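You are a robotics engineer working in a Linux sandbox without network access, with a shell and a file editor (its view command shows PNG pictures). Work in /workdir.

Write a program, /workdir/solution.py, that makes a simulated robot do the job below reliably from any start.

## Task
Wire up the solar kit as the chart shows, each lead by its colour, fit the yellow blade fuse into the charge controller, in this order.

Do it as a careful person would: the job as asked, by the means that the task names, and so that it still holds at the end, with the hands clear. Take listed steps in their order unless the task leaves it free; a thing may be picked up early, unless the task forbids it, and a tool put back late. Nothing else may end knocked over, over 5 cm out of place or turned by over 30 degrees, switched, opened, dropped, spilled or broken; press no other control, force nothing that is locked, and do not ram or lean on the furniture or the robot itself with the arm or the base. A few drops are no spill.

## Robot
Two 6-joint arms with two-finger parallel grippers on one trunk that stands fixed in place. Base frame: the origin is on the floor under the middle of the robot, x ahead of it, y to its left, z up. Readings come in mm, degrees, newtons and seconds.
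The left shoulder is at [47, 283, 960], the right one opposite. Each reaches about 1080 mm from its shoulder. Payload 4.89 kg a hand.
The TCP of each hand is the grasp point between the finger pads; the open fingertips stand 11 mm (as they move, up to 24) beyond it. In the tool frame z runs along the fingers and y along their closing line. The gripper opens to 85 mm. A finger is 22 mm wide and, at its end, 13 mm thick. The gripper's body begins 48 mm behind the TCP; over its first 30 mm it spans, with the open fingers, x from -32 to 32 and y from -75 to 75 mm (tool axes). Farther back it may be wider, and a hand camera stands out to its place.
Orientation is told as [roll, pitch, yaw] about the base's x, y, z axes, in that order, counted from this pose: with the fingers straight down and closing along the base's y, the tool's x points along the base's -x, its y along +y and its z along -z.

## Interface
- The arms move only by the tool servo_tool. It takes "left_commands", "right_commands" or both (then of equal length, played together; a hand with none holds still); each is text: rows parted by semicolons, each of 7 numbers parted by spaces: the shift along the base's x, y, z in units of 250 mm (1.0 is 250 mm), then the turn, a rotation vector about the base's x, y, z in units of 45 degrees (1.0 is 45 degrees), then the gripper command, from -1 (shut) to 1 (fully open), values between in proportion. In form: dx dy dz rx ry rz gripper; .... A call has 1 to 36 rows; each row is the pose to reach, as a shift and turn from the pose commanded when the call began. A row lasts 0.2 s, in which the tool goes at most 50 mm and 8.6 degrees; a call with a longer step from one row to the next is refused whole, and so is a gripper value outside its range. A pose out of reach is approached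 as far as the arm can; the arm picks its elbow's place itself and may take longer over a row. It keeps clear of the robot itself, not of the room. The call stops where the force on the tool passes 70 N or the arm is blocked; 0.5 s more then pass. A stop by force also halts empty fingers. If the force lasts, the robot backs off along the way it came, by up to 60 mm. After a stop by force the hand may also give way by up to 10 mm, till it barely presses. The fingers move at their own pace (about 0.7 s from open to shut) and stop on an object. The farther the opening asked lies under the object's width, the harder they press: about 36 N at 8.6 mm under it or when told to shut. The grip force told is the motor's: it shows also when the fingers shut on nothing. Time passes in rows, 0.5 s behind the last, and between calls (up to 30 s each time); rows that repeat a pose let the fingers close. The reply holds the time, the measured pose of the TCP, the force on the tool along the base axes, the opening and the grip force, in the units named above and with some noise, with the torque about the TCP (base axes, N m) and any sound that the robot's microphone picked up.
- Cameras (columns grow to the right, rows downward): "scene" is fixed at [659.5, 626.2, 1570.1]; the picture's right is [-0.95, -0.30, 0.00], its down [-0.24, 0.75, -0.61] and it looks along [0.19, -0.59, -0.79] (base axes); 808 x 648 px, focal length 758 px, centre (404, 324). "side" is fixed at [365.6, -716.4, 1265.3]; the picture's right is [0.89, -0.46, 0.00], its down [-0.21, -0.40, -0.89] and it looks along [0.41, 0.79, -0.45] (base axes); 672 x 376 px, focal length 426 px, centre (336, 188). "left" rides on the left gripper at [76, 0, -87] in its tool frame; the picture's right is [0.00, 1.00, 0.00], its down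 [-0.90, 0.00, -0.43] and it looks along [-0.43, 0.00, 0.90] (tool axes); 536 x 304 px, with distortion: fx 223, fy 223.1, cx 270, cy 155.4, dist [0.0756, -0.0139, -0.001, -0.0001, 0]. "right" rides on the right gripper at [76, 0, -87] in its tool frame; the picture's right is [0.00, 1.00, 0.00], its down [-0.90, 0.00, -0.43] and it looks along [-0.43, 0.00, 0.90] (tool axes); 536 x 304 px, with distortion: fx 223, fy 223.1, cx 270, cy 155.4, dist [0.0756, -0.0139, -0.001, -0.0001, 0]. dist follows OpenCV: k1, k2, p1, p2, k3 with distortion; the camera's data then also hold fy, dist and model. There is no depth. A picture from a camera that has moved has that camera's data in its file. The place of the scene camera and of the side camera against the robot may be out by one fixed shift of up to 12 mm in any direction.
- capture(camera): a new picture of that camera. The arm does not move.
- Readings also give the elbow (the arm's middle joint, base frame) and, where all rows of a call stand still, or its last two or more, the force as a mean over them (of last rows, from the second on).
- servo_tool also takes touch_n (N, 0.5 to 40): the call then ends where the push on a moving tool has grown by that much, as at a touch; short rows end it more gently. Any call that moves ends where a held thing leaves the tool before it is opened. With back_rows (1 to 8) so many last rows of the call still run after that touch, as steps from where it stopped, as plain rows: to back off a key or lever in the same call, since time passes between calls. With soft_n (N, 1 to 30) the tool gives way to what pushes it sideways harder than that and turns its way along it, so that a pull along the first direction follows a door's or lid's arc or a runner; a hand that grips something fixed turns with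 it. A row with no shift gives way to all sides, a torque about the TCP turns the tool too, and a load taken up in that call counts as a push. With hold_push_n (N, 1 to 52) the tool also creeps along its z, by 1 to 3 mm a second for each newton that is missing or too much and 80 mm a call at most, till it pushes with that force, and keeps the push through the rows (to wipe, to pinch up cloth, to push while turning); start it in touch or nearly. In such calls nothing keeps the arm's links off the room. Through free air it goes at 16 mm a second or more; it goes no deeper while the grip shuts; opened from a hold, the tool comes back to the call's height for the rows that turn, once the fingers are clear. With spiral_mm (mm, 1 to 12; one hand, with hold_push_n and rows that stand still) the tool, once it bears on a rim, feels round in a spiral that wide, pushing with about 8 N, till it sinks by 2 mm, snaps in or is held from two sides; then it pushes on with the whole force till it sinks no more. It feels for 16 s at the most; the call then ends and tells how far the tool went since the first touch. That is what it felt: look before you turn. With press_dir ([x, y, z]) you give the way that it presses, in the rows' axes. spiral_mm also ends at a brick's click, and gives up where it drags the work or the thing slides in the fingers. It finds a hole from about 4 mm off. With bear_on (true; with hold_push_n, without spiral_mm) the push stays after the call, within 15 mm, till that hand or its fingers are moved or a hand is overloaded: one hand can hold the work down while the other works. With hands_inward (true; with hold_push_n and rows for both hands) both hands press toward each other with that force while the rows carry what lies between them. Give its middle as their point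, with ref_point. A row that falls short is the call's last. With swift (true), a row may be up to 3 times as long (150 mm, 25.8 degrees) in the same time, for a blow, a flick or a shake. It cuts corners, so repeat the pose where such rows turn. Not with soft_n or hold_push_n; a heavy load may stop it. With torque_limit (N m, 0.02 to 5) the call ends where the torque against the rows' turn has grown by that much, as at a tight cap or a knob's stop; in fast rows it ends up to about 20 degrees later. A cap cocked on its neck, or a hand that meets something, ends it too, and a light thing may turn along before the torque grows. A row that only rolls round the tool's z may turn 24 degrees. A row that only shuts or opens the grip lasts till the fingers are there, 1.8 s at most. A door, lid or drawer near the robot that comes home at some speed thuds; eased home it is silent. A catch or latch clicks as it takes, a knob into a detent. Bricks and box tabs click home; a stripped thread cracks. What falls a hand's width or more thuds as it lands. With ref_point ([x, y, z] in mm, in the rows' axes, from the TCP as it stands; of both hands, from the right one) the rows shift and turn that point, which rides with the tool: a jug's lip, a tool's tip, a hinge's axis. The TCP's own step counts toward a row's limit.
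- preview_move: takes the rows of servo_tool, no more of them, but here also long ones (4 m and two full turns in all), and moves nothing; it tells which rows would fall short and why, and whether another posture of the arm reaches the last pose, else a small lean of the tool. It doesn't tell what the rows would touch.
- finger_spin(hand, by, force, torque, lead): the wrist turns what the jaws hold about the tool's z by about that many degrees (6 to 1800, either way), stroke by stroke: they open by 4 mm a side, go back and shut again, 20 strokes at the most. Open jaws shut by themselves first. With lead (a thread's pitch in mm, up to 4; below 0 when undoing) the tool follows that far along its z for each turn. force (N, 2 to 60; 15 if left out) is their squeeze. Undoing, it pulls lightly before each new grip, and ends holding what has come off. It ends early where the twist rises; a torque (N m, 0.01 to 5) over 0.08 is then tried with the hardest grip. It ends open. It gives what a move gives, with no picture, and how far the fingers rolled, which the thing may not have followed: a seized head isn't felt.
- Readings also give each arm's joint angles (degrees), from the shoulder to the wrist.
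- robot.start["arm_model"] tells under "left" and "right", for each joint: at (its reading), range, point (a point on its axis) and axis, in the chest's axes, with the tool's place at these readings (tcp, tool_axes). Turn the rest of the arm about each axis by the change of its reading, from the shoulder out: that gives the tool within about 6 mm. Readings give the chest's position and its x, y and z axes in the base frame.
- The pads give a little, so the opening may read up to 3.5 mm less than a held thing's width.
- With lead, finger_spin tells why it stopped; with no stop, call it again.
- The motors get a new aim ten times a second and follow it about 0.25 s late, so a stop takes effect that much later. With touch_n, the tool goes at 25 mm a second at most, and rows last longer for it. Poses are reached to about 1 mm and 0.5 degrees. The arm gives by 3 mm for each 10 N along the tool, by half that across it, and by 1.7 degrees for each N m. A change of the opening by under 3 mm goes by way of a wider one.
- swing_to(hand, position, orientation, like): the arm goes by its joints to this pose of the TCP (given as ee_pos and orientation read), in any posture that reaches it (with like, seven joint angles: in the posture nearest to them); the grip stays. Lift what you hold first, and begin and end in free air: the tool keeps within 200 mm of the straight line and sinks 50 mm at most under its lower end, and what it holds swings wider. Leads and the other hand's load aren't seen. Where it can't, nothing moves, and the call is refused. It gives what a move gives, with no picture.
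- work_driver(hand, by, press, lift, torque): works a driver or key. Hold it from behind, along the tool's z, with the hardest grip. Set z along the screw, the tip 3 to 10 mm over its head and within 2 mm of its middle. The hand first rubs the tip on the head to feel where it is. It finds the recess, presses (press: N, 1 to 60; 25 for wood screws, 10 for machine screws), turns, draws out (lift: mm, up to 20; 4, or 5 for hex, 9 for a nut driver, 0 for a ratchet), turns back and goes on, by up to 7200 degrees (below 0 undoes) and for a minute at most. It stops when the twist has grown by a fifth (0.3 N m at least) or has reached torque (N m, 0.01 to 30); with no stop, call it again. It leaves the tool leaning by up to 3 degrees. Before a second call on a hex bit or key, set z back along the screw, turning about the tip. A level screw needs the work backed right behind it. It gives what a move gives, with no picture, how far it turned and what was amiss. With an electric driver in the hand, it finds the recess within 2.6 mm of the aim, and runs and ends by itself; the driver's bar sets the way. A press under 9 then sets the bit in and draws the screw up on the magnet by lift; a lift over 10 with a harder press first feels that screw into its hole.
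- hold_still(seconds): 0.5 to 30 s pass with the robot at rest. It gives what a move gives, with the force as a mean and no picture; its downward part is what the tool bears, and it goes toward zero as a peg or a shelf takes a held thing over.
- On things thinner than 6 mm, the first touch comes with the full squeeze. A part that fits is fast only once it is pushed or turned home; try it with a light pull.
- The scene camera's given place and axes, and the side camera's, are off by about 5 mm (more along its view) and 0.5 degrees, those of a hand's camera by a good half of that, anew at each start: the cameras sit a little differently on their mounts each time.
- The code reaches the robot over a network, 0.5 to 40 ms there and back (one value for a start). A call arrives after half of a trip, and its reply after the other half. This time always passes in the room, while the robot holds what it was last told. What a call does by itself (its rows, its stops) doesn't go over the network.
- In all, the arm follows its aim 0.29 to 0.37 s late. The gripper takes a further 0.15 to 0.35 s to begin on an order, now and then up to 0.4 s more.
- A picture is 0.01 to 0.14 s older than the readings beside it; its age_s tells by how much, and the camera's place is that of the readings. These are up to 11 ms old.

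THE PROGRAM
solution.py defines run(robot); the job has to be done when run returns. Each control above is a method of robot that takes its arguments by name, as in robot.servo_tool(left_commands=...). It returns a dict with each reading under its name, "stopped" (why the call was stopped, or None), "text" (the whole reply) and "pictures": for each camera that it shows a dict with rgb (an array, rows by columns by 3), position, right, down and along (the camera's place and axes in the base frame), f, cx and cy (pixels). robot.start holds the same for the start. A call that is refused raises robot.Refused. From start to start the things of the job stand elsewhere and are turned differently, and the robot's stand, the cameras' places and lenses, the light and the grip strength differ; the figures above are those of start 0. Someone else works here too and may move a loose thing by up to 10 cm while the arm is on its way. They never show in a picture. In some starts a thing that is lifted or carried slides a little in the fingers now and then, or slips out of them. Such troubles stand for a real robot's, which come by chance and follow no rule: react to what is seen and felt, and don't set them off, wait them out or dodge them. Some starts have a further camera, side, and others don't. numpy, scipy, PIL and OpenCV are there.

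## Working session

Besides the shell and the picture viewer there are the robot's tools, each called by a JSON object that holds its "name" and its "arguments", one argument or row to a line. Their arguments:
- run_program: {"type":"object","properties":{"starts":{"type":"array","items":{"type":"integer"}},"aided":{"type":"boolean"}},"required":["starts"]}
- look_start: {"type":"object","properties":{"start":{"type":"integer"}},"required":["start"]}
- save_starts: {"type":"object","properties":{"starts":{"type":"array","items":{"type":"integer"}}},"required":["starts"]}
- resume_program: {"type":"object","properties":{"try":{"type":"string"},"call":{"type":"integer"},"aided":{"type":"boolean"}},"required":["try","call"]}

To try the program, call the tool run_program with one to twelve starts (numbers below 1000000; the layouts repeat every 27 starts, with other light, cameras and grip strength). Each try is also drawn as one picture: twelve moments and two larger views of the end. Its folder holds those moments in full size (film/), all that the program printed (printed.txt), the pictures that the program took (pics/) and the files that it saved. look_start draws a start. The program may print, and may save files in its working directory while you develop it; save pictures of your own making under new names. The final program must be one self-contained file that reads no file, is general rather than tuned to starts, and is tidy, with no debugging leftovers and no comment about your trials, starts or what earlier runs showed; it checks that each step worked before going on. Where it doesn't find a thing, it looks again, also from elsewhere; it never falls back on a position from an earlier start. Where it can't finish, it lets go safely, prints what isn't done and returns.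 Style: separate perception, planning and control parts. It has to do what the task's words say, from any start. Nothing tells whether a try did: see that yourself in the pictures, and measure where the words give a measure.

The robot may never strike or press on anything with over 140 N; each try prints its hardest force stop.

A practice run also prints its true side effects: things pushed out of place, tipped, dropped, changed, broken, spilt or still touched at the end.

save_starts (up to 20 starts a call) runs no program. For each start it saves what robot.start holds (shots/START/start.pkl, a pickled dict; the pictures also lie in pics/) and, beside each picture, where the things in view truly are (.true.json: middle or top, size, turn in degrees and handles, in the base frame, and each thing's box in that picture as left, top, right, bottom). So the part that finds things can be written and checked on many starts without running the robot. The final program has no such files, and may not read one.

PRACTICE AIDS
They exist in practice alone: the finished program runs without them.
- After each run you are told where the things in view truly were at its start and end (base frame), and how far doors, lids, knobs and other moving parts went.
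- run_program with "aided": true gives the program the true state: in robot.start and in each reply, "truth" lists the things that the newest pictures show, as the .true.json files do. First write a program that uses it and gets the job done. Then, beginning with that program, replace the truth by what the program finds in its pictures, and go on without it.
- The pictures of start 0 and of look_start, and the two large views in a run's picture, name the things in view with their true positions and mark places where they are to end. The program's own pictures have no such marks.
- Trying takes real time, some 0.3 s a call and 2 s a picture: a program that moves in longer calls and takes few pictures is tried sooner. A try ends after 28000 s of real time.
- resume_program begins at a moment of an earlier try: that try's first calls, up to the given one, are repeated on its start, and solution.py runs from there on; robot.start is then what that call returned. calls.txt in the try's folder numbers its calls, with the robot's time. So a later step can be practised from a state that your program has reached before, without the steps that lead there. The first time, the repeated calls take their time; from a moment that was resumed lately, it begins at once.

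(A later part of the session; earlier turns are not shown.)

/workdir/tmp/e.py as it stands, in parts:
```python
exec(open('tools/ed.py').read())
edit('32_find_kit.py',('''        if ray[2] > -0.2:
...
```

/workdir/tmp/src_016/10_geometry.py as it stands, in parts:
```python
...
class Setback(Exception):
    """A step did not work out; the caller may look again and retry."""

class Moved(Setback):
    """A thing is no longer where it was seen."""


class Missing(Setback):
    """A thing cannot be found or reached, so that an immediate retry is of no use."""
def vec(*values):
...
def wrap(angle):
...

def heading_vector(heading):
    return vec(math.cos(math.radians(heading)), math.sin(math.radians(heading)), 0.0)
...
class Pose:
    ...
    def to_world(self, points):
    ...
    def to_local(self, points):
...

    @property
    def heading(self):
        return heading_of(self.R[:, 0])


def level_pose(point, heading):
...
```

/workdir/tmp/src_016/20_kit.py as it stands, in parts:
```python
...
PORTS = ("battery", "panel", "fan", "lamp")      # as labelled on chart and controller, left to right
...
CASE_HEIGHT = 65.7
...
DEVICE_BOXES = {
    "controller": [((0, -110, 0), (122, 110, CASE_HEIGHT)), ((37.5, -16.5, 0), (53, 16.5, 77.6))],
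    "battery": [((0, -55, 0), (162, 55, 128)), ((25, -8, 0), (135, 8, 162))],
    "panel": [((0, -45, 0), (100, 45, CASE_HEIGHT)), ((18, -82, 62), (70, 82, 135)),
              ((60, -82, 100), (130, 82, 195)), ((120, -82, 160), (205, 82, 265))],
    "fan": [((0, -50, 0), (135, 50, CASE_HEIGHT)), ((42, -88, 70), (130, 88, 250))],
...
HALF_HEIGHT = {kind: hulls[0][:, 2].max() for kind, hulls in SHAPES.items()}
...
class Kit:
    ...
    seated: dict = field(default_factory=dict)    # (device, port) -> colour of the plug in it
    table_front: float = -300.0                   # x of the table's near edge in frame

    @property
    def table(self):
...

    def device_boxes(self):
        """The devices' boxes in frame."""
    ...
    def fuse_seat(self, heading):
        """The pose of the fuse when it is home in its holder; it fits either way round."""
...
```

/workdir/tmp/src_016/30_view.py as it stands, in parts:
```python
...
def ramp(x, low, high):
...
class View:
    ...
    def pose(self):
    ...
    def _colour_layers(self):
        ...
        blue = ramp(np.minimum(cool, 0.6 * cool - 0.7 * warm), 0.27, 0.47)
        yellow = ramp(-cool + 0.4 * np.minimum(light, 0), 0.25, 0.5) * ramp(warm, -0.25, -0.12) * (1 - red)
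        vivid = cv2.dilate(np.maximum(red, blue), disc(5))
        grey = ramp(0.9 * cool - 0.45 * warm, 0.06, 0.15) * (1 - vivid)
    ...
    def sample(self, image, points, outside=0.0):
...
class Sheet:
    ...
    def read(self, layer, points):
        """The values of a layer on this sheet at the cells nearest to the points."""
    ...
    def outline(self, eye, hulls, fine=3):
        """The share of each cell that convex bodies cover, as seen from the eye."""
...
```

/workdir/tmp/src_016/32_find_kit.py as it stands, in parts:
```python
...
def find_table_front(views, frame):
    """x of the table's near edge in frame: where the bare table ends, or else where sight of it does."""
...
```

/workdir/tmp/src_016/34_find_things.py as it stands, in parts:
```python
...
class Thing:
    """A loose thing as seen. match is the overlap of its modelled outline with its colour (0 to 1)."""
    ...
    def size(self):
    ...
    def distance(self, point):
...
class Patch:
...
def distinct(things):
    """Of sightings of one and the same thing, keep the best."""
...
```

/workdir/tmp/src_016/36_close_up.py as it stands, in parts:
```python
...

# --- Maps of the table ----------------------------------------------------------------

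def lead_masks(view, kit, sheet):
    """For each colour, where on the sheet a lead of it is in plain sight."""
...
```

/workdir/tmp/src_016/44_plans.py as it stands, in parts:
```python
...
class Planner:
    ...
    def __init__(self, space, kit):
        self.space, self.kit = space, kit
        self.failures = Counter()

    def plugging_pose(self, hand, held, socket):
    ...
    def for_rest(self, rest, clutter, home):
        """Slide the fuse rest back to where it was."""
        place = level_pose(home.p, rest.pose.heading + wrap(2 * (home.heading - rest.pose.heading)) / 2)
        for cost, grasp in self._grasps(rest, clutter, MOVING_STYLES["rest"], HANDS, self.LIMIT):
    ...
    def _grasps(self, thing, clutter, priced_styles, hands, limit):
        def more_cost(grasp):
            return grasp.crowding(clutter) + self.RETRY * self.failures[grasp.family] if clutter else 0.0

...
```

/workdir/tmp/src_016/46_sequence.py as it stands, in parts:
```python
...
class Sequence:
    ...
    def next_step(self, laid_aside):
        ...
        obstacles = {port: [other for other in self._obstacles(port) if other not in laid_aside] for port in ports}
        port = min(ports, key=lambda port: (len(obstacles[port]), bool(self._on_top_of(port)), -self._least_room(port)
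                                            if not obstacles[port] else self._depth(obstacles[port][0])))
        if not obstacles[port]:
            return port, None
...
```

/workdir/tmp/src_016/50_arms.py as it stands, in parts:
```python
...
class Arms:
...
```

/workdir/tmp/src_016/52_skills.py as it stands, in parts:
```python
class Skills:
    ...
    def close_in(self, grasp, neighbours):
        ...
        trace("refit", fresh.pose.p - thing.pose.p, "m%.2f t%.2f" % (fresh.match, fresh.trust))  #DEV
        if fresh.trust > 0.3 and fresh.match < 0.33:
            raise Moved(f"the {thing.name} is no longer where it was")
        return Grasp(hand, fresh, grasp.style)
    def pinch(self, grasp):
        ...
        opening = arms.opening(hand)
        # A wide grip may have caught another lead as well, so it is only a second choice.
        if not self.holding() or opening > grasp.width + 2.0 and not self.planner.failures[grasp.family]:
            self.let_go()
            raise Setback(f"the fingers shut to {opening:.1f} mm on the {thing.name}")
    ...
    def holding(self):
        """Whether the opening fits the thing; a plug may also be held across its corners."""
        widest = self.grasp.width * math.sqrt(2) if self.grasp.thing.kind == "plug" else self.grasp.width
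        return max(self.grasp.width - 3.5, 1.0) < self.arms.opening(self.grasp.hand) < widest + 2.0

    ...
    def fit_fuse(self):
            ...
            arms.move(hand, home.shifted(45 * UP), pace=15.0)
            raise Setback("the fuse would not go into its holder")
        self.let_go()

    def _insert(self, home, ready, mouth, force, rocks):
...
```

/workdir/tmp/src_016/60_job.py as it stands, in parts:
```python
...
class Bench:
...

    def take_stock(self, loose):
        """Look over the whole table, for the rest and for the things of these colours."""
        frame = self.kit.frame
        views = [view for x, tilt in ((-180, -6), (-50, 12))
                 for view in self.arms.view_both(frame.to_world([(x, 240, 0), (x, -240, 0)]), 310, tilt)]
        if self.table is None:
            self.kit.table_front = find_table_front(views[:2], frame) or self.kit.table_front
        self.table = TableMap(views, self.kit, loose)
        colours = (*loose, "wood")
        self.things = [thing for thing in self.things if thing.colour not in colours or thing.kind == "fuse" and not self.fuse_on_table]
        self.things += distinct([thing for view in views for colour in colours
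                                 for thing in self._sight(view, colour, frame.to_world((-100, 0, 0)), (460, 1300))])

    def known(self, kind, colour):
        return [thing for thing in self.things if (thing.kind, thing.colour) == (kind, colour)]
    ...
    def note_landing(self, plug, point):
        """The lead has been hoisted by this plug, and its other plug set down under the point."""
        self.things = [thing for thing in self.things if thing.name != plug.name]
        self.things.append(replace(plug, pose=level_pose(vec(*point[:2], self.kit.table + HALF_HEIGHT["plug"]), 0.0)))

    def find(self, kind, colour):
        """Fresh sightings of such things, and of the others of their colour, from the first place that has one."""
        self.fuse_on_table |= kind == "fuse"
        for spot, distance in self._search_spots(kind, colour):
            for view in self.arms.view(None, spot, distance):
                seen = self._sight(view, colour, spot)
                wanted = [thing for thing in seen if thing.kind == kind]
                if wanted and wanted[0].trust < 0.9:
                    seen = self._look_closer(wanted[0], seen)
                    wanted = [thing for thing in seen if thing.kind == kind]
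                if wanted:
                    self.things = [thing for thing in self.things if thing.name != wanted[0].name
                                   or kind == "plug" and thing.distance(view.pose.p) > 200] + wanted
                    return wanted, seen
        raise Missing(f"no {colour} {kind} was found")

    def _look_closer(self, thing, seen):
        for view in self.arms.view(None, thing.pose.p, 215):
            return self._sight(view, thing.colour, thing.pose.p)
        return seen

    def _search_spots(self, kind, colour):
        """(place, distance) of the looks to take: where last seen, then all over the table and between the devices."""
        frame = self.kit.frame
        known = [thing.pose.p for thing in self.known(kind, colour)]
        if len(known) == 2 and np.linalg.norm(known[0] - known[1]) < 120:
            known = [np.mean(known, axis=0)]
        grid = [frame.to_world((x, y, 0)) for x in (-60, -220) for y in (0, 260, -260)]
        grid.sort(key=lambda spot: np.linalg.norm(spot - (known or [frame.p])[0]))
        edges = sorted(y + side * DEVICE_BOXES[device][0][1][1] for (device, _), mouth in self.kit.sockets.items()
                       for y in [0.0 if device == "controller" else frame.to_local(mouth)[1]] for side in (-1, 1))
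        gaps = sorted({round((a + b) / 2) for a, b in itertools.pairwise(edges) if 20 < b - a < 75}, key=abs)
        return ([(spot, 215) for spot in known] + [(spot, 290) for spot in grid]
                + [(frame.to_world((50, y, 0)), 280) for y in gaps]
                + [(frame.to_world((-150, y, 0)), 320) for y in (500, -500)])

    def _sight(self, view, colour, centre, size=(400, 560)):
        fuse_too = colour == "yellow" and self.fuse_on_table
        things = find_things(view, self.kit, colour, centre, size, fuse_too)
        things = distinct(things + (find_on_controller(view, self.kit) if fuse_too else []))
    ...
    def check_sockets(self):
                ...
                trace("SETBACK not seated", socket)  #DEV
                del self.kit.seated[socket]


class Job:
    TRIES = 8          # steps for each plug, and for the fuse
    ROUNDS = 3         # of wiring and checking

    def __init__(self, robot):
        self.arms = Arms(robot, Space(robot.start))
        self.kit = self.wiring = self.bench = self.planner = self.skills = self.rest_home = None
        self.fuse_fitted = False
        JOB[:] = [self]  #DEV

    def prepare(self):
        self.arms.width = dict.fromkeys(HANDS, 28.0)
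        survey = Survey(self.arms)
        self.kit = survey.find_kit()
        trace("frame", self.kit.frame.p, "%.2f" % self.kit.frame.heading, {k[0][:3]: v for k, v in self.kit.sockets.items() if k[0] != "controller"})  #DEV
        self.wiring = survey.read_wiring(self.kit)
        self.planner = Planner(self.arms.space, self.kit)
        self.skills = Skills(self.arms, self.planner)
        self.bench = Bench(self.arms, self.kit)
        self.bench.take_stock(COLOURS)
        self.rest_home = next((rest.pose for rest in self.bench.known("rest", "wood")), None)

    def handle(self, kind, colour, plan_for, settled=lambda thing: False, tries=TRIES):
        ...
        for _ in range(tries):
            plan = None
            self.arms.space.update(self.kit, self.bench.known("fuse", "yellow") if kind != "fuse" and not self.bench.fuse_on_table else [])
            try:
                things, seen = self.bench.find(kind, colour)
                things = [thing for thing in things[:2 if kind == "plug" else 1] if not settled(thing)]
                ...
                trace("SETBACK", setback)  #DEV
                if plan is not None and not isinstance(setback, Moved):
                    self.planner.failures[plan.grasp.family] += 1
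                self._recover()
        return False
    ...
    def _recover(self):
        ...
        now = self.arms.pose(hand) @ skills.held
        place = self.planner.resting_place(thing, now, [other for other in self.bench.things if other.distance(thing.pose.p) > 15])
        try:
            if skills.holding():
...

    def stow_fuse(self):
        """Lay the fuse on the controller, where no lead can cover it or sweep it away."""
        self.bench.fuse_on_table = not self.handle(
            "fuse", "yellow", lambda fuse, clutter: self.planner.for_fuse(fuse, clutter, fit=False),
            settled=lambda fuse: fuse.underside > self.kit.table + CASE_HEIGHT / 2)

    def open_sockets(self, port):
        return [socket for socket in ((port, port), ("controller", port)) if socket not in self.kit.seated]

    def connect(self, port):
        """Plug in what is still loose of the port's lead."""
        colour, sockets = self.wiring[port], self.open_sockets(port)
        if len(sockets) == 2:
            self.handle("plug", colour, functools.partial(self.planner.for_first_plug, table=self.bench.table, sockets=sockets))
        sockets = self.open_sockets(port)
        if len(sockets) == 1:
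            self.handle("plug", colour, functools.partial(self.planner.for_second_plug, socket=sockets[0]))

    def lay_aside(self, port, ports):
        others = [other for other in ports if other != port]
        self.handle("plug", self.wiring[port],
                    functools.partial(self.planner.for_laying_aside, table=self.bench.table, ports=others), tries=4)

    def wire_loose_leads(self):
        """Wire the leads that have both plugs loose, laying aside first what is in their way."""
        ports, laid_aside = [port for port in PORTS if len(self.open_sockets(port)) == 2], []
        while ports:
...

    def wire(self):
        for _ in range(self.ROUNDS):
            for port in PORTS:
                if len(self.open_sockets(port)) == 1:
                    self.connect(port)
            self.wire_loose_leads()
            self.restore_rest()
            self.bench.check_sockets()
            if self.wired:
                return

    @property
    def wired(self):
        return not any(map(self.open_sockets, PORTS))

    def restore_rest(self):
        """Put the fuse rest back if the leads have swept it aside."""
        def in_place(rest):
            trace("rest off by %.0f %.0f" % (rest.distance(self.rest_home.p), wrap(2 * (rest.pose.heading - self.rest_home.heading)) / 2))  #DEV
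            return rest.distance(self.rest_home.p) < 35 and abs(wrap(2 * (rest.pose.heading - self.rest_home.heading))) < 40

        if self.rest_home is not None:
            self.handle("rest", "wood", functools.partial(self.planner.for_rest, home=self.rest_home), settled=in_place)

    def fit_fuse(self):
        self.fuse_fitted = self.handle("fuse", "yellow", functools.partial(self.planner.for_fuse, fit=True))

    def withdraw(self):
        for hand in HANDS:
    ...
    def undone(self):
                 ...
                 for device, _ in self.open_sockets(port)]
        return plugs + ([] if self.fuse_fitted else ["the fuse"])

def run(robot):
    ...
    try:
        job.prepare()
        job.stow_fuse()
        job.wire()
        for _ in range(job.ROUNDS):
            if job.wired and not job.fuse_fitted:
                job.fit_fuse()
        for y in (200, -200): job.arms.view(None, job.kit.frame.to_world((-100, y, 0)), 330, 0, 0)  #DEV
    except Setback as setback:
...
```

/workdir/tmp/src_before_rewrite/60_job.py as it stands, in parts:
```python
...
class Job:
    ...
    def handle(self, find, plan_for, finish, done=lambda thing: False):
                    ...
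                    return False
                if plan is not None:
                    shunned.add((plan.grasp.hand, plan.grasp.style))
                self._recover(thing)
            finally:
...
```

```bash
cd /workdir; cat > tmp/e1.py <<'E'
exec(open('tools/ed.py').read())
edit('10_geometry.py',('''class Moved(Setback):
    """A thing is no longer where it was seen."""


''',''))
edit('30_view.py',('''        yellow = ramp(-cool + 0.4 * np.minimum(light, 0), 0.25, 0.5) * ramp(warm, -0.25, -0.12) * (1 - red)
''','''        glare = 1 + 4 * np.maximum(light - 0.1, 0)
        yellow = ramp(-cool * glare + 0.4 * np.minimum(light, 0), 0.25, 0.5) * ramp(warm, -0.25, -0.12) * (1 - red)
'''))
edit('42_grasps.py',('''    @property
    def family(self):
        """Grasps of one family are alike enough to fail for the same reason."""
        return self.thing.kind, self.style.spin, *np.round(self.thing.pose.p[:2] / 25)
''','''    def resembles(self, other):
        """Whether the two grasps are alike enough to fail for the same reason."""
        return ((self.thing.name, self.style.spin) == (other.thing.name, other.style.spin)
                and self.thing.distance(other.thing.pose.p) < 15)
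'''))
edit('44_plans.py',('''        self.failures = Counter()
''','''        self.failed = []       # the grasps that led to a setback

    def failures(self, grasp):
        return sum(map(grasp.resembles, self.failed))
'''),('self.failures[grasp.family]','self.failures(grasp)'))
edit('52_skills.py',('''        if fresh.trust > 0.3 and fresh.match < 0.33:
            raise Moved(''','''        if fresh.trust > 0.3 and fresh.match < 0.33 and not self.planner.failures(grasp):
            raise Setback('''),
('''        # A wide grip may have caught another lead as well, so it is only a second choice.
        if not self.holding() or opening > grasp.width + 2.0 and not self.planner.failures[grasp.family]:
''','''        # A wide grip on a plug may have caught another lead as well, so it is only a second choice.
        doubtful = thing.kind == "plug" and opening > grasp.width + 2.0 and not self.planner.failures(grasp)
        if doubtful or not self.holding():
'''),
('''        """Whether the opening fits the thing; a plug may also be held across its corners."""
        widest = self.grasp.width * math.sqrt(2) if self.grasp.thing.kind == "plug" else self.grasp.width
''','''        """Whether the opening fits the thing, which may also be held across its corners."""
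        widest = math.hypot(self.grasp.width, self.grasp.thing.size[2])
'''),
('''            raise Setback("the fuse would not go into its holder")
''','''            raise Setback("the fuse would not go into its holder")
        self.kit.fuse_fitted = True
'''))
edit('20_kit.py',('''    table_front: float = -300.0                   # x of the table's near edge in frame
''','''    table_front: float = -300.0                   # x of the table's near edge in frame
    fuse_fitted: bool = False
'''))
edit('36_close_up.py',('''

# --- Maps of the table''','''

def holder_filled(view, kit):
    """Whether the view shows the fuse standing in its holder."""
    fuse = Thing("fuse", "yellow", kit.fuse_seat(0))
    patch = Patch(view, kit, fuse.colour, fuse.pose.p)
    body = patch.outline(fuse.hulls) * (1 - patch.sample(view.fingers))
    return (body * patch.own).sum() > 0.5 * body.sum()


# --- Maps of the table'''))
E
python3 tmp/e1.py; sed -n 1,400p src/40_space.py | grep -n "def \|^class"; grep -n "fuse_seat" -r src; awk 'length>120{print FILENAME": "FNR": "length}' src/*.py | grep -v DEV | wc -l
```

```text
11:class ArmModel:
14:    def __init__(self, joints, chest):
24:    def heading(self, pose):
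29:    def wrist_balls(self, pose):
44:def hand_points(opening):
63:def gap_to_boxes(points, boxes):
69:def lean_and_spin(axes):
75:class Space:
82:    def __init__(self, start):
88:    def update(self, kit, things=()):
94:    def gap(self, hand, pose, opening, floor=0.0, load=()):
106:    def path(self, hand, waypoints, step=10.0):
108:        def coordinates(pose):
118:    def clear(self, hand, waypoints, opening, margin, floor=0.0, load=()):
122:    def route(self, hand, start, goal, opening, load=()):
130:        def aside(pose, back, up):
143:    def outstretched(self, hand, point, tilt=85.0):
147:    def ascent(self, hand, start):
157:    def descent(self, hand, landing, end):
164:    def viewpoint(self, hand, target, distance, heading=0.0, tilt=0.0, roll=0.0, opening=85.0):
174:    def parking(self, hand):
src/44_plans.py:50:            pose = self.kit.fuse_seat(heading) @ held.inverse()
src/20_kit.py:130:    def fuse_seat(self, heading):
src/36_close_up.py:38:    fuse = Thing("fuse", "yellow", kit.fuse_seat(0))
27
```

```bash
cd /workdir; cat src/40_space.py
```

```text
# ======================================================================================
# Planning
# ======================================================================================

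WRIST_RADIUS = 45.0
HOVER_HEIGHT = 55.0


class ArmModel:
    """The reach of one arm with its elbow up, from the robot's own description of its joints."""

    def __init__(self, joints, chest):
        points, axes = np.array(joints["point"], float), np.array(joints["axis"], float)
        wrist = points[5] + axes[5] * ((points[6] - points[5]) @ axes[5])
        self.base = chest.to_world(points[0])
        self.offset = (wrist - points[0]) @ axes[1]
        self.hand = np.linalg.norm(joints["tcp"] - wrist)
        upper, fore, self.link = np.linalg.norm(
            np.cross([points[3] - points[1], points[4] - points[3], wrist - points[4]], axes[1]), axis=1)
        self.longest = upper + fore - 20.0

    def heading(self, pose):
        """The heading of the plane in which the arm folds."""
        out = pose.p - self.hand * pose.R[:, 2] - self.base
        return heading_of(out) - math.degrees(math.asin(self.offset / max(math.hypot(*out[:2]), 200.0)))

    def wrist_balls(self, pose):
        """Centres of balls that hold the wrist; None if the pose is out of reach."""
        heading = self.heading(pose)
        ahead, side = heading_vector(heading), heading_vector(heading + 90)
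        link = unit(np.cross(pose.R[:, 2], side))
        wrist = pose.p - self.hand * pose.R[:, 2]
        joint = wrist - self.link * link
        stretch = math.hypot((joint - self.base) @ ahead, joint[2] - self.base[2])
        if not 300 < stretch < self.longest or link @ pose.R[:, 0] > math.cos(math.radians(14)):
            return None
        return np.vstack([wrist + np.outer((-25, 15, 50, 85), pose.R[:, 2]), wrist - np.outer((50, 115), link),
                          joint - np.outer((0.4, 0.8, 1.2), self.offset * side)])


@functools.lru_cache(maxsize=None)
def hand_points(opening):
    """Points on the hand's surface, in the tool frame."""
    inner, tip = opening / 2, fingertip_reach(opening)
    knuckle = 63 + 0.25 * inner
    points = []
    for back in range(0, 100, 8):
        outer = np.interp(back, (0, 26, 36, 46, 54, 84), (*(inner + vec(13, 13, 18, 30, 34)), knuckle))
        half = 11 if back < 30 else 14
        for side in (-1, 1):
            points += [(x, side * y, tip - back) for x in (-half, 0, half) for y in ((inner + outer) / 2, outer)]
            points += [(x, side * inner, tip - back) for x in ((-11, 11) if back < 38 else (-20, 20))]
    for angle in np.radians(np.arange(0, 360, 24)):
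        points += [(radius * math.cos(angle), 40 * math.sin(angle), z)
                   for radius, z in ((32, -48), (32, -70), (39, -88), (39, -115), (41, -142))]
    for low, high in (((45, -16, -116), (98, 16, -80)), ((-58, -21, -118), (-35, 21, -79))):
        points += list(itertools.product(*np.linspace(low, high, 3).T))
    return np.array(points, float)


def gap_to_boxes(points, boxes):
    """The least distance from any of the points to any of the boxes."""
    outside = np.maximum(np.maximum(boxes[:, :1] - points, points - boxes[:, 1:]), 0)
    return math.sqrt((outside ** 2).sum(axis=2).min(initial=1e8))


def lean_and_spin(axes):
    """Split a tool orientation into its lean from the vertical (a rotation vector) and a spin about it."""
    lean = unit(np.cross(-UP, axes[:, 2])) * math.degrees(math.acos(np.clip(-axes[2, 2], -1, 1)))
    return lean, heading_of((from_rotvec(-lean) @ axes @ FINGERS_DOWN)[:, 0])


class Space:
    """Where the hands may go: within their reach and clear of the table and the kit."""

    TRAVEL_HEIGHT = 50.0     # over the table: above the loose things and the leads
    TRAVEL_GAP = 10.0
    HOIST_HEIGHT = HANGING_LENGTH + 45.0

    def __init__(self, start):
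        chest = Pose(vec(*start["chest position"]), np.array(start["chest axes"], float).T)
        self.arms = {hand: ArmModel(start["arm_model"][hand], chest) for hand in HANDS}
        self.frame = level_pose(BENCH_HEIGHT * UP, 0.0)
        self.boxes = np.zeros((0, 2, 3))

    def update(self, kit, things=()):
        """Take the kit as it now stands, and these loose things, as obstacles."""
        corners = [kit.frame.to_local(thing.pose.to_world(thing.extent)) for thing in things]
        loose = np.reshape([(points.min(axis=0), points.max(axis=0)) for points in corners], (-1, 2, 3))
        self.frame, self.boxes = kit.frame, np.concatenate([kit.device_boxes(), kit.plug_boxes(), loose])

    def gap(self, hand, pose, opening, floor=0.0, load=()):
        """The hand's distance from the kit; -1 if out of reach or lower than floor over the table."""
        balls = self.arms[hand].wrist_balls(pose)
        if balls is None:
            return -1.0
        points = self.frame.to_local(pose.to_world(np.vstack([hand_points(round(opening)), *load])))
        if points[:, 2].min() < floor:
            return -1.0
        near = (self.boxes[:, 0] < points.max(axis=0) + 60) & (self.boxes[:, 1] > points.min(axis=0) - 60)
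        return min(gap_to_boxes(points, self.boxes[near.all(axis=1)]),
                   gap_to_boxes(self.frame.to_local(balls), self.boxes) - WRIST_RADIUS)

    def path(self, hand, waypoints, step=10.0):
        """Closely spaced poses through the waypoints; the wrist spins the way that its joint allows."""
        def coordinates(pose):
            (lean, spin), ahead = lean_and_spin(pose.R), self.arms[hand].heading(pose)
            return np.r_[pose.p, lean, ahead + wrap(spin - ahead)]

        poses = [waypoints[0]]
        for a, b in itertools.pairwise(map(coordinates, waypoints)):
            count = math.ceil(max(np.linalg.norm((b - a)[:3]), 4 * np.linalg.norm((b - a)[3:]), 1e-3) / step)
            poses += [Pose(c[:3], from_rotvec(c[3:6]) @ tool_axes(c[6])) for c in np.linspace(a, b, count + 1)[1:]]
        return poses

    def clear(self, hand, waypoints, opening, margin, floor=0.0, load=()):
        return all(self.gap(hand, pose, opening, floor, load) >= margin
                   for pose in self.path(hand, waypoints, 15.0)[:0:-1])

    def route(self, hand, start, goal, opening, load=()):
        """Waypoints from start to goal, as straight as the kit allows; None if there is no way."""
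        gaps = [self.gap(hand, end, opening, -9, load) for end in (start, goal)]
        margin = np.clip(0.6 * min(gaps), 0.2, self.TRAVEL_GAP)
        points = np.vstack([hand_points(round(opening)), *load])
        lowest = min(end.to_world(points)[:, 2].min() for end in (start, goal))
        floor = min(self.TRAVEL_HEIGHT, lowest - self.frame.p[2] - 3)

        def aside(pose, back, up):
            inward = unit((self.arms[hand].base - pose.p) * vec(1, 1, 0))
            return pose.shifted(back * unit(inward - self.frame.R[:, 0]) + up * UP)

        detours = sorted(itertools.product((0, 40, 90, 170), (0, 30, 80, 160)), key=sum)
        tries = [[]] + [[aside(start, *way), aside(goal, *way)] for way in detours[1:]]
        tries += [[aside(start, 0, up), aside(start, back, up), aside(goal, back, up), aside(goal, 0, up)]
                  for back in (90, 170) for up in (0, 60, 120)]
        for vias in tries:
            if self.clear(hand, [start, *vias, goal], opening, margin, floor, load):
                return [*vias, goal]
        return None

    def outstretched(self, hand, point, tilt=85.0):
        """The pose at the point with the fingers pointing away from the shoulder, in which the arm gets highest."""
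        return Pose(point, tool_axes(heading_of(point - self.arms[hand].base), tilt))

    def ascent(self, hand, start):
        """Waypoints that lift a held plug, as nearly straight up as can be, till its lead hangs free; else None."""
        aside, base = self.frame.to_local([start.p, self.arms[hand].base])[:, 1]
        for share in (0.0, 0.1, 0.2, 0.35):
            top = self.frame.to_world((-150, aside + share * (base - aside), self.HOIST_HEIGHT))
            waypoints = [self.outstretched(hand, (start.p + top) / 2, 65.0), self.outstretched(hand, top)]
            if self.clear(hand, [start, *waypoints], PLUG_WIDTH, 1.0):
                return waypoints
        return None

    def descent(self, hand, landing, end):
        """Waypoints that set a hanging plug down at the landing and lay its lead toward the end; else None."""
        along = (end - landing) * vec(1, 1, 0)
        waypoints = [self.outstretched(hand, landing + share * along + height * UP, tilt) for share, height, tilt in
                     ((0.0, self.HOIST_HEIGHT, 85), (0.05, 570, 85), (0.2, 500, 85), (0.55, 420, 72), (0.85, 290, 52), (1.0, 160, 32))]
        return waypoints if self.clear(hand, waypoints[::-1], PLUG_WIDTH, self.TRAVEL_GAP) else None

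    def viewpoint(self, hand, target, distance, heading=0.0, tilt=0.0, roll=0.0, opening=85.0):
        """A pose that shows the target clear of the fingers, as near the wish as can be; else None."""
        for more_tilt, farther in sorted(itertools.product((0, 8, 16, 26), (0, 30, 70, 120)),
                                         key=lambda change: 5 * change[0] + change[1]):
            axes = tool_axes(heading, tilt + more_tilt, roll)
            pose = Pose(target - axes @ (CLEAR_SIGHT * (distance + farther) + CAMERA_IN_TOOL), axes)
            if self.gap(hand, pose, opening, self.TRAVEL_HEIGHT) > 1.5 * self.TRAVEL_GAP:
                return pose
        return None

    def parking(self, hand):
        base = self.arms[hand].base
        return Pose(base + vec(470.0, math.copysign(130.0, base[1]), 120.0), FINGERS_DOWN)
```

```bash
cd /workdir; cat > tmp/e2.py <<'E'
exec(open('tools/ed.py').read())
# --- kit
edit('20_kit.py',('''    def device_boxes(self):''','''    def gaps(self):
        """The y in frame of the narrow gaps between the devices, those beside the controller first."""
        middles = {device: self.frame.to_local(self.sockets[device, device])[1] for device in PORTS} | {"controller": 0}
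        edges = sorted(y + corner[1] for device, y in middles.items() for corner in DEVICE_BOXES[device][0])
        return sorted(((a + b) / 2 for a, b in zip(edges[1::2], edges[2::2]) if b - a > 20), key=abs)

    def device_boxes(self):'''))
edit('34_find_things.py',('''    @property
    def merit(self):''','''    def on_controller(self, kit):
        return self.underside > kit.table + CASE_HEIGHT / 2

    @property
    def merit(self):'''))
edit('36_close_up.py',('''def holder_filled(view, kit):
    """Whether the view shows the fuse standing in its holder."""
    fuse = Thing("fuse", "yellow", kit.fuse_seat(0))
    patch = Patch(view, kit, fuse.colour, fuse.pose.p)
    body = patch.outline(fuse.hulls) * (1 - patch.sample(view.fingers))
''','''def shows(view, kit, thing):
    """Whether the view shows the thing where it should be."""
    patch = Patch(view, kit, thing.colour, thing.pose.p)
    body = patch.outline(thing.hulls) * (1 - patch.sample(view.fingers))
'''))
# --- bench
cut('60_job.py','    def take_stock(self, loose):','    def known(self','''    def take_stock(self, loose):
        """Look over the whole table, for the rest and for the things of these colours."""
        frame, colours = self.kit.frame, (*loose, "wood")
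        views = [view for x, tilt in ((-180, -6), (-50, 12))
                 for view in self.arms.view_both(frame.to_world([(x, 240, 0), (x, -240, 0)]), 310, tilt)]
        if self.table is None:
            self.kit.table_front = find_table_front(views[:2], frame) or self.kit.table_front
        self.table = TableMap(views, self.kit, loose)
        self.things = [thing for thing in self.things if thing.colour not in colours or thing.on_controller(self.kit)]
        self.things = distinct(self.things + [
            thing for view in views for colour in colours
            for thing in self._sight(view, colour, frame.to_world((-100, 0, 0)), (460, 1300))])

''')
edit('60_job.py',('''        self.things = [thing for thing in self.things if thing.name != plug.name]
        self.things.append(replace(plug, pose=level_pose(vec(*point[:2], self.kit.table + HALF_HEIGHT["plug"]), 0.0)))
''','''        landed = replace(plug, pose=level_pose(vec(*point[:2], self.kit.table + HALF_HEIGHT["plug"]), 0.0))
        self.things = [thing for thing in self.things if thing.name != plug.name] + [landed]
'''))
cut('60_job.py','    def find(self, kind, colour):','    def _sight(','''    def find(self, kind, colour):
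        """Fresh sightings of such things, and of all things of their colour, from the first place that has one."""
        self.fuse_on_table |= kind == "fuse"
        for spot, distance, tilt in self._search_looks(kind, colour):
            for view in self.arms.view(None, spot, distance, 0, tilt):
                seen = self._sight(view, colour, spot)
                best = next((thing for thing in seen if thing.kind == kind), None)
                if best is not None and best.trust < 0.9:
                    seen = self._look_closer(best, seen)
                wanted = [thing for thing in seen if thing.kind == kind]
                if wanted:
                    self.things = [thing for thing in self.things if thing.name != wanted[0].name
                                   or kind == "plug" and thing.distance(view.pose.p) > 200] + wanted
                    return wanted, seen
        raise Missing(f"no {colour} {kind} was found")

    def _look_closer(self, thing, seen):
        """What is seen from nearer. Glare or a lead may hide the thing from one angle."""
        for tilt in (0, 20):
            for view in self.arms.view(None, thing.pose.p, 215, 0, tilt):
                seen = self._sight(view, thing.colour, thing.pose.p)
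                if any(other.kind == thing.kind for other in seen):
                    return seen
        return seen

    def _search_looks(self, kind, colour):
        """(place, distance, tilt): where last seen, then all over the table, then between the devices."""
        frame = self.kit.frame
        known = [thing.pose.p for thing in self.known(kind, colour)]
        if len(known) == 2 and np.linalg.norm(known[0] - known[1]) < 120:
            known = [np.mean(known, axis=0)]
        grid = [frame.to_world((x, y, 0)) for x in (-60, -220) for y in (0, 260, -260)]
        grid.sort(key=lambda spot: np.linalg.norm(spot - (known or [frame.p])[0]))
        return ([(spot, 215, 0) for spot in known] + [(spot, 290, 0) for spot in grid]
                + [(frame.to_world((50, y, 0)), 280, 0) for y in self.kit.gaps()]
                + [(frame.to_world((-150, y, 0)), 320, 0) for y in (500, -500)]
                + [(frame.to_world((-70, y, 0)), 250, 30) for y in range(-450, 451, 180)])

''')
edit('60_job.py',('''                del self.kit.seated[socket]
''','''                del self.kit.seated[socket]

    def check_holder(self):
        """Look at the fuse that was fitted, and forget it if it is not there."""
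        fuse = Thing("fuse", "yellow", self.kit.fuse_seat(0))
        self.arms.space.update(self.kit, [fuse])
        views = (view for heading in (0, 30, -30) for view in self.arms.view(None, fuse.pose.p, 200, heading, 35))
        if not any(shows(view, self.kit, fuse) for view in views):
            print("Setback: the fuse has come out of its holder")
            self.kit.fuse_fitted = False
'''))
# --- job
edit('60_job.py',('''    ROUNDS = 3         # of wiring and checking''','''    ROUNDS = 4         # of wiring and checking'''),
('''        self.fuse_fitted = False
        JOB[:] = [self]  #DEV
''','''        JOB[:] = [self]  #DEV

    def do(self):
        self.prepare()
        self.stow_fuse()
        for _ in range(self.ROUNDS):
            self.wire()
            self.restore_rest()
            if self.bench.fuse_on_table:
                self.stow_fuse()
            self.bench.check_sockets()
            if not any(map(self.open_sockets, PORTS)) and self.fit_fuse():
                return
'''),
('''            plan = None
            self.arms.space.update(self.kit, self.bench.known("fuse", "yellow") if kind != "fuse" and not self.bench.fuse_on_table else [])
''','''            plan = None
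            stowed = [thing for thing in self.bench.things if thing.kind != kind and thing.on_controller(self.kit)]
            self.arms.space.update(self.kit, stowed)
'''),
('''                if plan is not None and not isinstance(setback, Moved):
                    self.planner.failures[plan.grasp.family] += 1
''','''                if plan is not None:
                    self.planner.failed.append(plan.grasp)
'''),
('''        place = self.planner.resting_place(thing, now, [other for other in self.bench.things if other.distance(thing.pose.p) > 15])
''','''        others = [other for other in self.bench.things if other.distance(thing.pose.p) > 15]
        place = self.planner.resting_place(thing, now, others)
'''))
cut('60_job.py','    def stow_fuse(self):','    def wire_loose_leads','''    def stow_fuse(self):
        """Lay the fuse on the controller, where no lead can cover it or sweep it away."""
        plan_for = functools.partial(self.planner.for_fuse, fit=False)
        stowed = self.handle("fuse", "yellow", plan_for, settled=lambda fuse: fuse.on_controller(self.kit))
        self.bench.fuse_on_table = not stowed

    def open_sockets(self, port):
        return [socket for socket in ((port, port), ("controller", port)) if socket not in self.kit.seated]

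    def connect(self, port):
        """Plug in what is still loose of the port's lead."""
        colour, sockets = self.wiring[port], self.open_sockets(port)
        if len(sockets) == 2:
            plan_for = functools.partial(self.planner.for_first_plug, table=self.bench.table, sockets=sockets)
            self.handle("plug", colour, plan_for)
        sockets = self.open_sockets(port)
        if len(sockets) == 1:
            self.handle("plug", colour, functools.partial(self.planner.for_second_plug, socket=sockets[0]))

    def lay_aside(self, port, ports):
        """Lay the port's lead out of the way of the other ports' leads."""
        others = [other for other in ports if other != port]
        plan_for = functools.partial(self.planner.for_laying_aside, table=self.bench.table, ports=others)
        self.handle("plug", self.wiring[port], plan_for, tries=self.TRIES // 2)

''')
cut('60_job.py','    def wire(self):','    def withdraw','''    def wire(self):
        for port in PORTS:
            if len(self.open_sockets(port)) == 1:
                self.connect(port)
        self.wire_loose_leads()

    def restore_rest(self):
        """Put the fuse rest back if the leads have swept it aside."""
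        home = self.rest_home

        def in_place(rest):
            trace("rest off by %.0f %.0f" % (rest.distance(home.p), wrap_half(rest.pose.heading - home.heading)))  #DEV
            return rest.distance(home.p) < 35 and abs(wrap_half(rest.pose.heading - home.heading)) < 20

        if home is not None:
            self.handle("rest", "wood", functools.partial(self.planner.for_rest, home=home), settled=in_place)

    def fit_fuse(self):
        """True once the fuse is home. One that has fallen among the leads is left for the next round."""
        plan_for = functools.partial(self.planner.for_fuse, fit=True)
        self.handle("fuse", "yellow", plan_for, settled=lambda fuse: not fuse.on_controller(self.kit))
        if self.kit.fuse_fitted:
            self.bench.check_holder()
        return self.kit.fuse_fitted

''')
edit('60_job.py',('''([] if self.fuse_fitted else''','''([] if self.kit.fuse_fitted else'''),
('''        job.prepare()
        job.stow_fuse()
        job.wire()
        for _ in range(job.ROUNDS):
            if job.wired and not job.fuse_fitted:
                job.fit_fuse()
''','''        job.do()
'''))
edit('10_geometry.py',('''def heading_vector(''','''def wrap_half(angle):
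    """The least turn that has the same effect on a thing whose two ends are alike."""
    return wrap(2 * angle) / 2


def heading_vector('''))
edit('44_plans.py',('wrap(2 * (home.heading - rest.pose.heading)) / 2','wrap_half(home.heading - rest.pose.heading)'))
edit('46_sequence.py',('''        port = min(ports, key=lambda port: (len(obstacles[port]), bool(self._on_top_of(port)), -self._least_room(port)
                                            if not obstacles[port] else self._depth(obstacles[port][0])))
''','''
        def trouble(port):
            tie_break = self._depth(obstacles[port][0]) if obstacles[port] else -self._least_room(port)
            return len(obstacles[port]), bool(self._on_top_of(port)), tie_break

        port = min(ports, key=trouble)
'''))
E
python3 tmp/e2.py; awk 'length>120{print FILENAME":"FNR": "$0}' src/*.py | grep -v DEV
```

```text
src/34_find_things.py:74:         self.no_metal = cv2.blur(np.maximum(self.sample(view.bare), self.own * self.known * (colour != "white")), (3, 3))
src/34_find_things.py:110:         far = np.linalg.norm(self.sheet.points - self.sheet.at(self.sheet.cells_seen(self.eye, around[None])), axis=2) > reach
src/34_find_things.py:157:                 thing = min(self.settle(thing), self.search(thing.kind, surface, thing.pose.p), key=lambda fit: fit[1])[0]
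src/34_find_things.py:189:         for point in [sheet.points[cell]] + [thing.pose.p for thing in found if thing.distance(sheet.points[cell]) < 24]:
src/40_space.py:161:                      ((0.0, self.HOIST_HEIGHT, 85), (0.05, 570, 85), (0.2, 500, 85), (0.55, 420, 72), (0.85, 290, 52), (1.0, 160, 32))]
src/42_grasps.py:42: PLUGGING_STYLES = styles(5.5, spin={0: 0}, skew={0: 0, 12: 3, -12: 3, 24: 12, -24: 12}, tilt={25: 0, 15: 2, 35: 3, 5: 5},
src/42_grasps.py:43:                          roll={0: 0, 10: 8, -10: 8}, along={-2: 0, -7: 4, 2: 5}, spare={14: 0, 7: 4}, rise={1.5: 0, 4.6: 4})
src/42_grasps.py:103:             return min(1.0, 16 * (clutter.sheet.read(layer, points) * (points[:, 2] - self.thing.underside < below)).mean())
src/44_plans.py:155:         return np.where((self.LAID_SPAN[0] < span) & (span < self.LAID_SPAN[1]), costs + 0.03 * (self.LAID_SPAN[1] - span), np.inf)
src/44_plans.py:161:         reachable_ends = [self.space.gap(hand, self.space.outstretched(hand, end + 160 * UP, 32), 0) > 0 for end in ends]
src/44_plans.py:176:         """The cheapest of the plans that finish makes of a grasp. Its cost leaves out what no other grasp could save."""
src/44_plans.py:178:         samples = {hand: cheapest(*(finish(Grasp(hand, thing, style._replace(tilt=style.tilt + more))) for more in (0, 10)))
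src/44_plans.py:199:                 if can_enter(self.space, grasp.hand, place @ grasp.held.inverse(), grasp.opening, 0.3) and is_usable(index):
src/44_plans.py:267:         for hand, heading, tilt, roll in itertools.product(HANDS, range(-90, 91, 22), (0, 10, 20, 30), range(-30, 31, 10)):
src/44_plans.py:271:             steps = [backed_off(pose, up) for up in (0, 30, 60, 90)] + [pose.shifted(share * shift) for share in (0.3, 0.6, 1)]
src/52_skills.py:159:             arms.move(hand, arms.aim[hand].shifted(((ready.p - arms.aim[hand].p) @ direction) * direction), pace=6.0, rest=0)
src/60_job.py:63:                 mouth = locate_socket([view for view in views if np.linalg.norm(view.pose.p - guess) < 270], kit.frame, guess)
src/60_job.py:72:         for offset, distance, heading, tilt in ((0, 400, 0, 55), (80, 380, 10, 48), (-80, 380, -10, 48), (0, 480, 0, 42)):
```

```bash
cd /workdir; cat src/32_find_kit.py
```

```text
# --- The fixed parts ------------------------------------------------------------------

def find_holder(view):
    """Rough place of the fuse holder, the one solid black block on a white top; None if unseen."""
    around = cv2.dilate(view.bright, disc(31))
    dark = cv2.morphologyEx((view.bright < around - 1.0).astype(np.uint8), cv2.MORPH_OPEN, disc(5))
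    pale = (view.layers["grey"] > 0.3) & (view.bright > around - 0.6)
    count, labels, stats, middles = cv2.connectedComponentsWithStats(dark)
    best, best_share = None, 0.75
    for label in range(1, count):
        ray = view.ray(middles[label])
        reach = (BENCH_HEIGHT + HOLDER_TOP[2] - 8 - view.pose.p[2]) / min(ray[2], -0.01)
        if reach > 600:
            continue
        area = stats[label, cv2.CC_STAT_AREA] * (reach / view.camera.focal[0]) ** 2
        blob = (labels == label).astype(np.uint8)
        ring = cv2.dilate(blob, disc(13)) > cv2.dilate(blob, disc(7))
        if 350 < area < 2200 and pale[ring].mean() > best_share:
            best, best_share = view.pose.p + reach * ray, pale[ring].mean()
    return best


def face_sheet(frame, centre, size, pitch):
    return Sheet(centre, frame.R[:, 1], UP, size, pitch)


def hole_contrast(view, sheet):
    """At each cell, how much darker a socket-sized disc is than the dimmest part of its rim."""
    image = view.sample(np.where(view.fingers, np.nan, view.bright), sheet.points, np.nan)
    blind = cv2.dilate(np.isnan(image).astype(np.uint8), disc(11 / sheet.pitch)) > 0
    image = np.nan_to_num(image)
    reach = int(5.0 / sheet.pitch)
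    x, y = np.meshgrid(*[np.arange(-reach, reach + 1) * sheet.pitch] * 2)
    radius, angle = np.hypot(x, y), np.arctan2(y, x)

    def mean_over(weights):
        return cv2.filter2D(image, -1, (weights / weights.sum()).astype(np.float32))

    core = mean_over(ramp(radius, 3.2, 2.2))
    rim = np.exp(-((radius - 4.0) / 0.6) ** 2)
    dimmest = np.min([mean_over(rim * np.maximum(np.cos(angle - a), 0) ** 2)
                      for a in np.radians(np.arange(0, 360, 45))], axis=0)
    return np.where(blind, 0, mean_over(rim) - core), np.where(blind, 0, dimmest - core)


def find_hole(view, frame, guess, slack):
    """The pixel of the socket within slack (sideways, up) of the guess; None if there is none."""
    sheet = face_sheet(frame, guess, (2 * slack[0] + 12, 2 * slack[1] + 12), 0.25)
    contrast, roundness = hole_contrast(view, sheet)
    inner = (slice(24, -24), slice(24, -24))
    row, column = np.add(np.unravel_index(np.argmax(roundness[inner]), roundness[inner].shape), 24)
    if roundness[row, column] < 0.07:
        return None
    window = contrast[row - 8:row + 9, column - 8:column + 9]
    weight = np.maximum(window - 0.7 * window.max(), 0)
    offset = np.array(ndimage.center_of_mass(weight))[::-1] - 8
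    return view.project(sheet.at(vec(column, row) + offset))


def port_mouths(frame):
    return frame.to_world([(0.0, offset, SOCKET_HEIGHT) for offset in PORT_OFFSETS])


def find_controller(view, guess):
    """The controller's frame from its row of four evenly spaced sockets; None if they are unseen."""
    sheet = face_sheet(guess, guess.to_world((0, 0, SOCKET_HEIGHT)), (300, 130), 0.5)
    roundness = hole_contrast(view, sheet)[1]
    peaks = np.argwhere((roundness == cv2.dilate(roundness, disc(15))) & (roundness > 0.12))
    strength = roundness[tuple(peaks.T)]
    cells = peaks[:, ::-1].astype(float)
    best, best_strength = None, 0.0
    for left, right in itertools.permutations(cells, 2):
        span = (left - right) * sheet.pitch
        if 115 < span[0] < 195 and abs(span[1]) < 25:
            gaps = np.linalg.norm(np.linspace(left, right, 4)[:, None] - cells, axis=2) * sheet.pitch
            members = gaps.argmin(axis=1)
            if gaps.min(axis=1).max() < 3.0 and strength[members].min() > best_strength:
                best, best_strength = cells[members], strength[members].min()
    if best is None:
        return None
    pixels = view.project(sheet.at(best))
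    fit = least_squares(lambda v: (view.project(port_mouths(level_pose(v[:3], v[3]))) - pixels).ravel(),
                        np.r_[guess.p, guess.heading])
    return level_pose(fit.x[:3], fit.x[3])


def calibrate(views, frame):
    """Fit the controller's frame and the cameras' mounts to the sockets as seen from many sides."""
    cameras = list({id(view.camera): view.camera for view in views}.values())
    sightings = []
    for view in views:
        for index, mouth in enumerate(port_mouths(frame)):
            pixel = find_hole(view, frame, mouth, (12, 9))
            if pixel is not None:
                sightings.append((view, index, pixel))

    def apply(values):
        for camera, error in zip(cameras, values[4:].reshape(-1, 6)):
            camera.mount = Pose(error[:3], from_rotvec(error[3:]))
        return level_pose(values[:3], values[3])

    def misses(values):
        mouths = port_mouths(apply(values))
        return np.array([view.project(mouths[index]) - pixel for view, index, pixel in sightings])

    def residuals(values):
        return np.r_[misses(values).ravel() / 0.2, (values[4:].reshape(-1, 6) / (3, 3, 3, 0.3, 0.3, 0.3)).ravel()]

    if len(sightings) < 2 * len(views):
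        raise Setback("too few of the controller's sockets are in sight")
    start = np.r_[frame.p, frame.heading, np.zeros(6 * len(cameras))]
    rough = least_squares(residuals, start, loss="soft_l1", f_scale=2.0)
    fit = least_squares(residuals, rough.x, loss="cauchy", f_scale=3.0)
    if np.median(np.linalg.norm(misses(fit.x), axis=1)) > 0.8:
        raise Setback("the views of the controller disagree")
    return apply(fit.x)


def find_devices(views, frame):
    """Rough places of the devices' sockets, from the colours of their feet in the row; None if one is unseen."""
    sheet = face_sheet(frame, frame.to_world((0, 0, 12)), (2 * LEAD_LENGTH + 120, 14), 2.0)
    offsets = (np.arange(sheet.shape[1]) - sheet.middle[0]) * sheet.pitch
    weights = [view.sample(~view.fingers, sheet.points)
               * np.maximum(unit(sheet.points - view.pose.p) @ frame.R[:, 0], 0) ** 4 for view in views]
    taken, places = [(0.0, DEVICE_BOXES["controller"][0][1][1])], {}
    for device, layer in (("battery", "green"), ("fan", "blue"), ("panel", "black"), ("lamp", "grey")):
        total = sum(view.sample(view.layers[layer], sheet.points) * weight for view, weight in zip(views, weights))
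        share = total.mean(axis=0) / np.maximum(sum(weights).mean(axis=0), 1e-3)
        half = DEVICE_BOXES[device][0][1][1]
        cells = 2 * int(half / sheet.pitch) + 1
        score = np.convolve(share, np.r_[np.full(8, -1 / 32), np.full(cells, 1 / cells), np.full(8, -1 / 32)], "same")
        for middle, other_half in taken:
            score[np.abs(offsets - middle) < half + other_half] = 0
        if score.max() < 0.2:
            return None
        taken.append((offsets[score.argmax()], half))
        places[device] = frame.to_world((0, taken[-1][0], SOCKET_HEIGHT))
    return places


def locate_socket(views, frame, guess):
    """The socket's mouth from views of it; None unless two of them agree."""
    found = [(view, find_hole(view, frame, guess, (22, 5))) for view in views]
    found = [(view, pixel) for view, pixel in found if pixel is not None]
    for size in range(len(found), 1, -1):
        for group in itertools.combinations(found, size):
            fit = least_squares(
                lambda p, group=group: np.r_[np.ravel([view.project(p) - pixel for view, pixel in group]) / 0.4,
                                             frame.to_local(p)[0] / 1.5], guess)
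            if np.abs(fit.fun).max() < 3.0:
                return fit.x
    return None


def find_table_front(views, frame):
    """x of the table's near edge in frame: where the bare table ends, or else where sight of it does."""
    sheet = Sheet(frame.to_world((-300, 0, 0)), frame.R[:, 0], frame.R[:, 1], (400, 900), 2.0)
    bare = sum(view.sample(view.bare, sheet.points).sum(axis=0) for view in views)
    seen = sum(view.sample(~view.fingers, sheet.points).sum(axis=0) for view in views)
    columns = np.flatnonzero((seen > 30) & (bare > 0.5 * seen))
    return frame.to_local(sheet.points[0, columns[0]])[0] if len(columns) else None


def read_chart(view, frame):
    """The lead colour that the chart gives each port; None if its four bars are not all in sight."""
    lean = unit(frame.R[:, 0] * 0.55 + UP * 0.83)
    sheet = Sheet(frame.to_world((260, 0, 110)), -frame.R[:, 1], lean, (700, 260), 1.5)
    paper = view.sample(view.layers["grey"] * (view.light > -0.5), sheet.points) > 0.4
    bars = {}
    for colour in ("red", "yellow", "blue"):
        mask = (view.sample(view.layers[colour], sheet.points) > 0.3).astype(np.uint8)
        count, labels = cv2.connectedComponents(mask)
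        for label in range(1, count):
            blob = (labels == label).astype(np.uint8)
            cells = np.argwhere(blob)[:, ::-1]
            ring = cv2.dilate(blob, disc(15)) > cv2.dilate(blob, disc(9))
            length = np.ptp(cells[:, 1])
            if length * sheet.pitch > 35 and len(cells) < 14 * length and paper[ring].mean() > 0.55:
                if length > bars.get(colour, (0,))[0]:
                    ends = [cells[np.abs(cells[:, 1] - row) <= 2].mean(axis=0)
                            for row in (cells[:, 1].min(), cells[:, 1].max())]
                    bars[colour] = (length, np.array(ends))
    if len(bars) < 3:
        return None
    order = sorted(bars, key=lambda colour: bars[colour][1][:, 0].mean())
    ends = np.array([bars[colour][1] for colour in order])
    gaps = np.diff(ends[:, :, 0].mean(axis=1))
    if gaps.max() > 1.55 * gaps.min():
        order.insert(1 + int(gaps.argmax()), "white")
        return dict(zip(PORTS, order))
    # The white bar hardly shows on the paper, so look for the black dots at its ends.
    bright = view.sample(view.bright, sheet.points)
    dots = cv2.morphologyEx(bright, cv2.MORPH_BLACKHAT, disc(17))
    dots = cv2.dilate(cv2.erode(dots, disc(5)) * (view.sample(view.fingers, sheet.points, 1.0) < 0.1), disc(17))
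    marks = [ndimage.map_coordinates(dots, (2 * ends[outer] - ends[1]).T[::-1], order=1).min() for outer in (0, 2)]
    if max(marks) < 0.3 or max(marks) < 2 * min(marks):
        return None
    order.insert(3 * int(np.argmax(marks)), "white")
    return dict(zip(PORTS, order))
```

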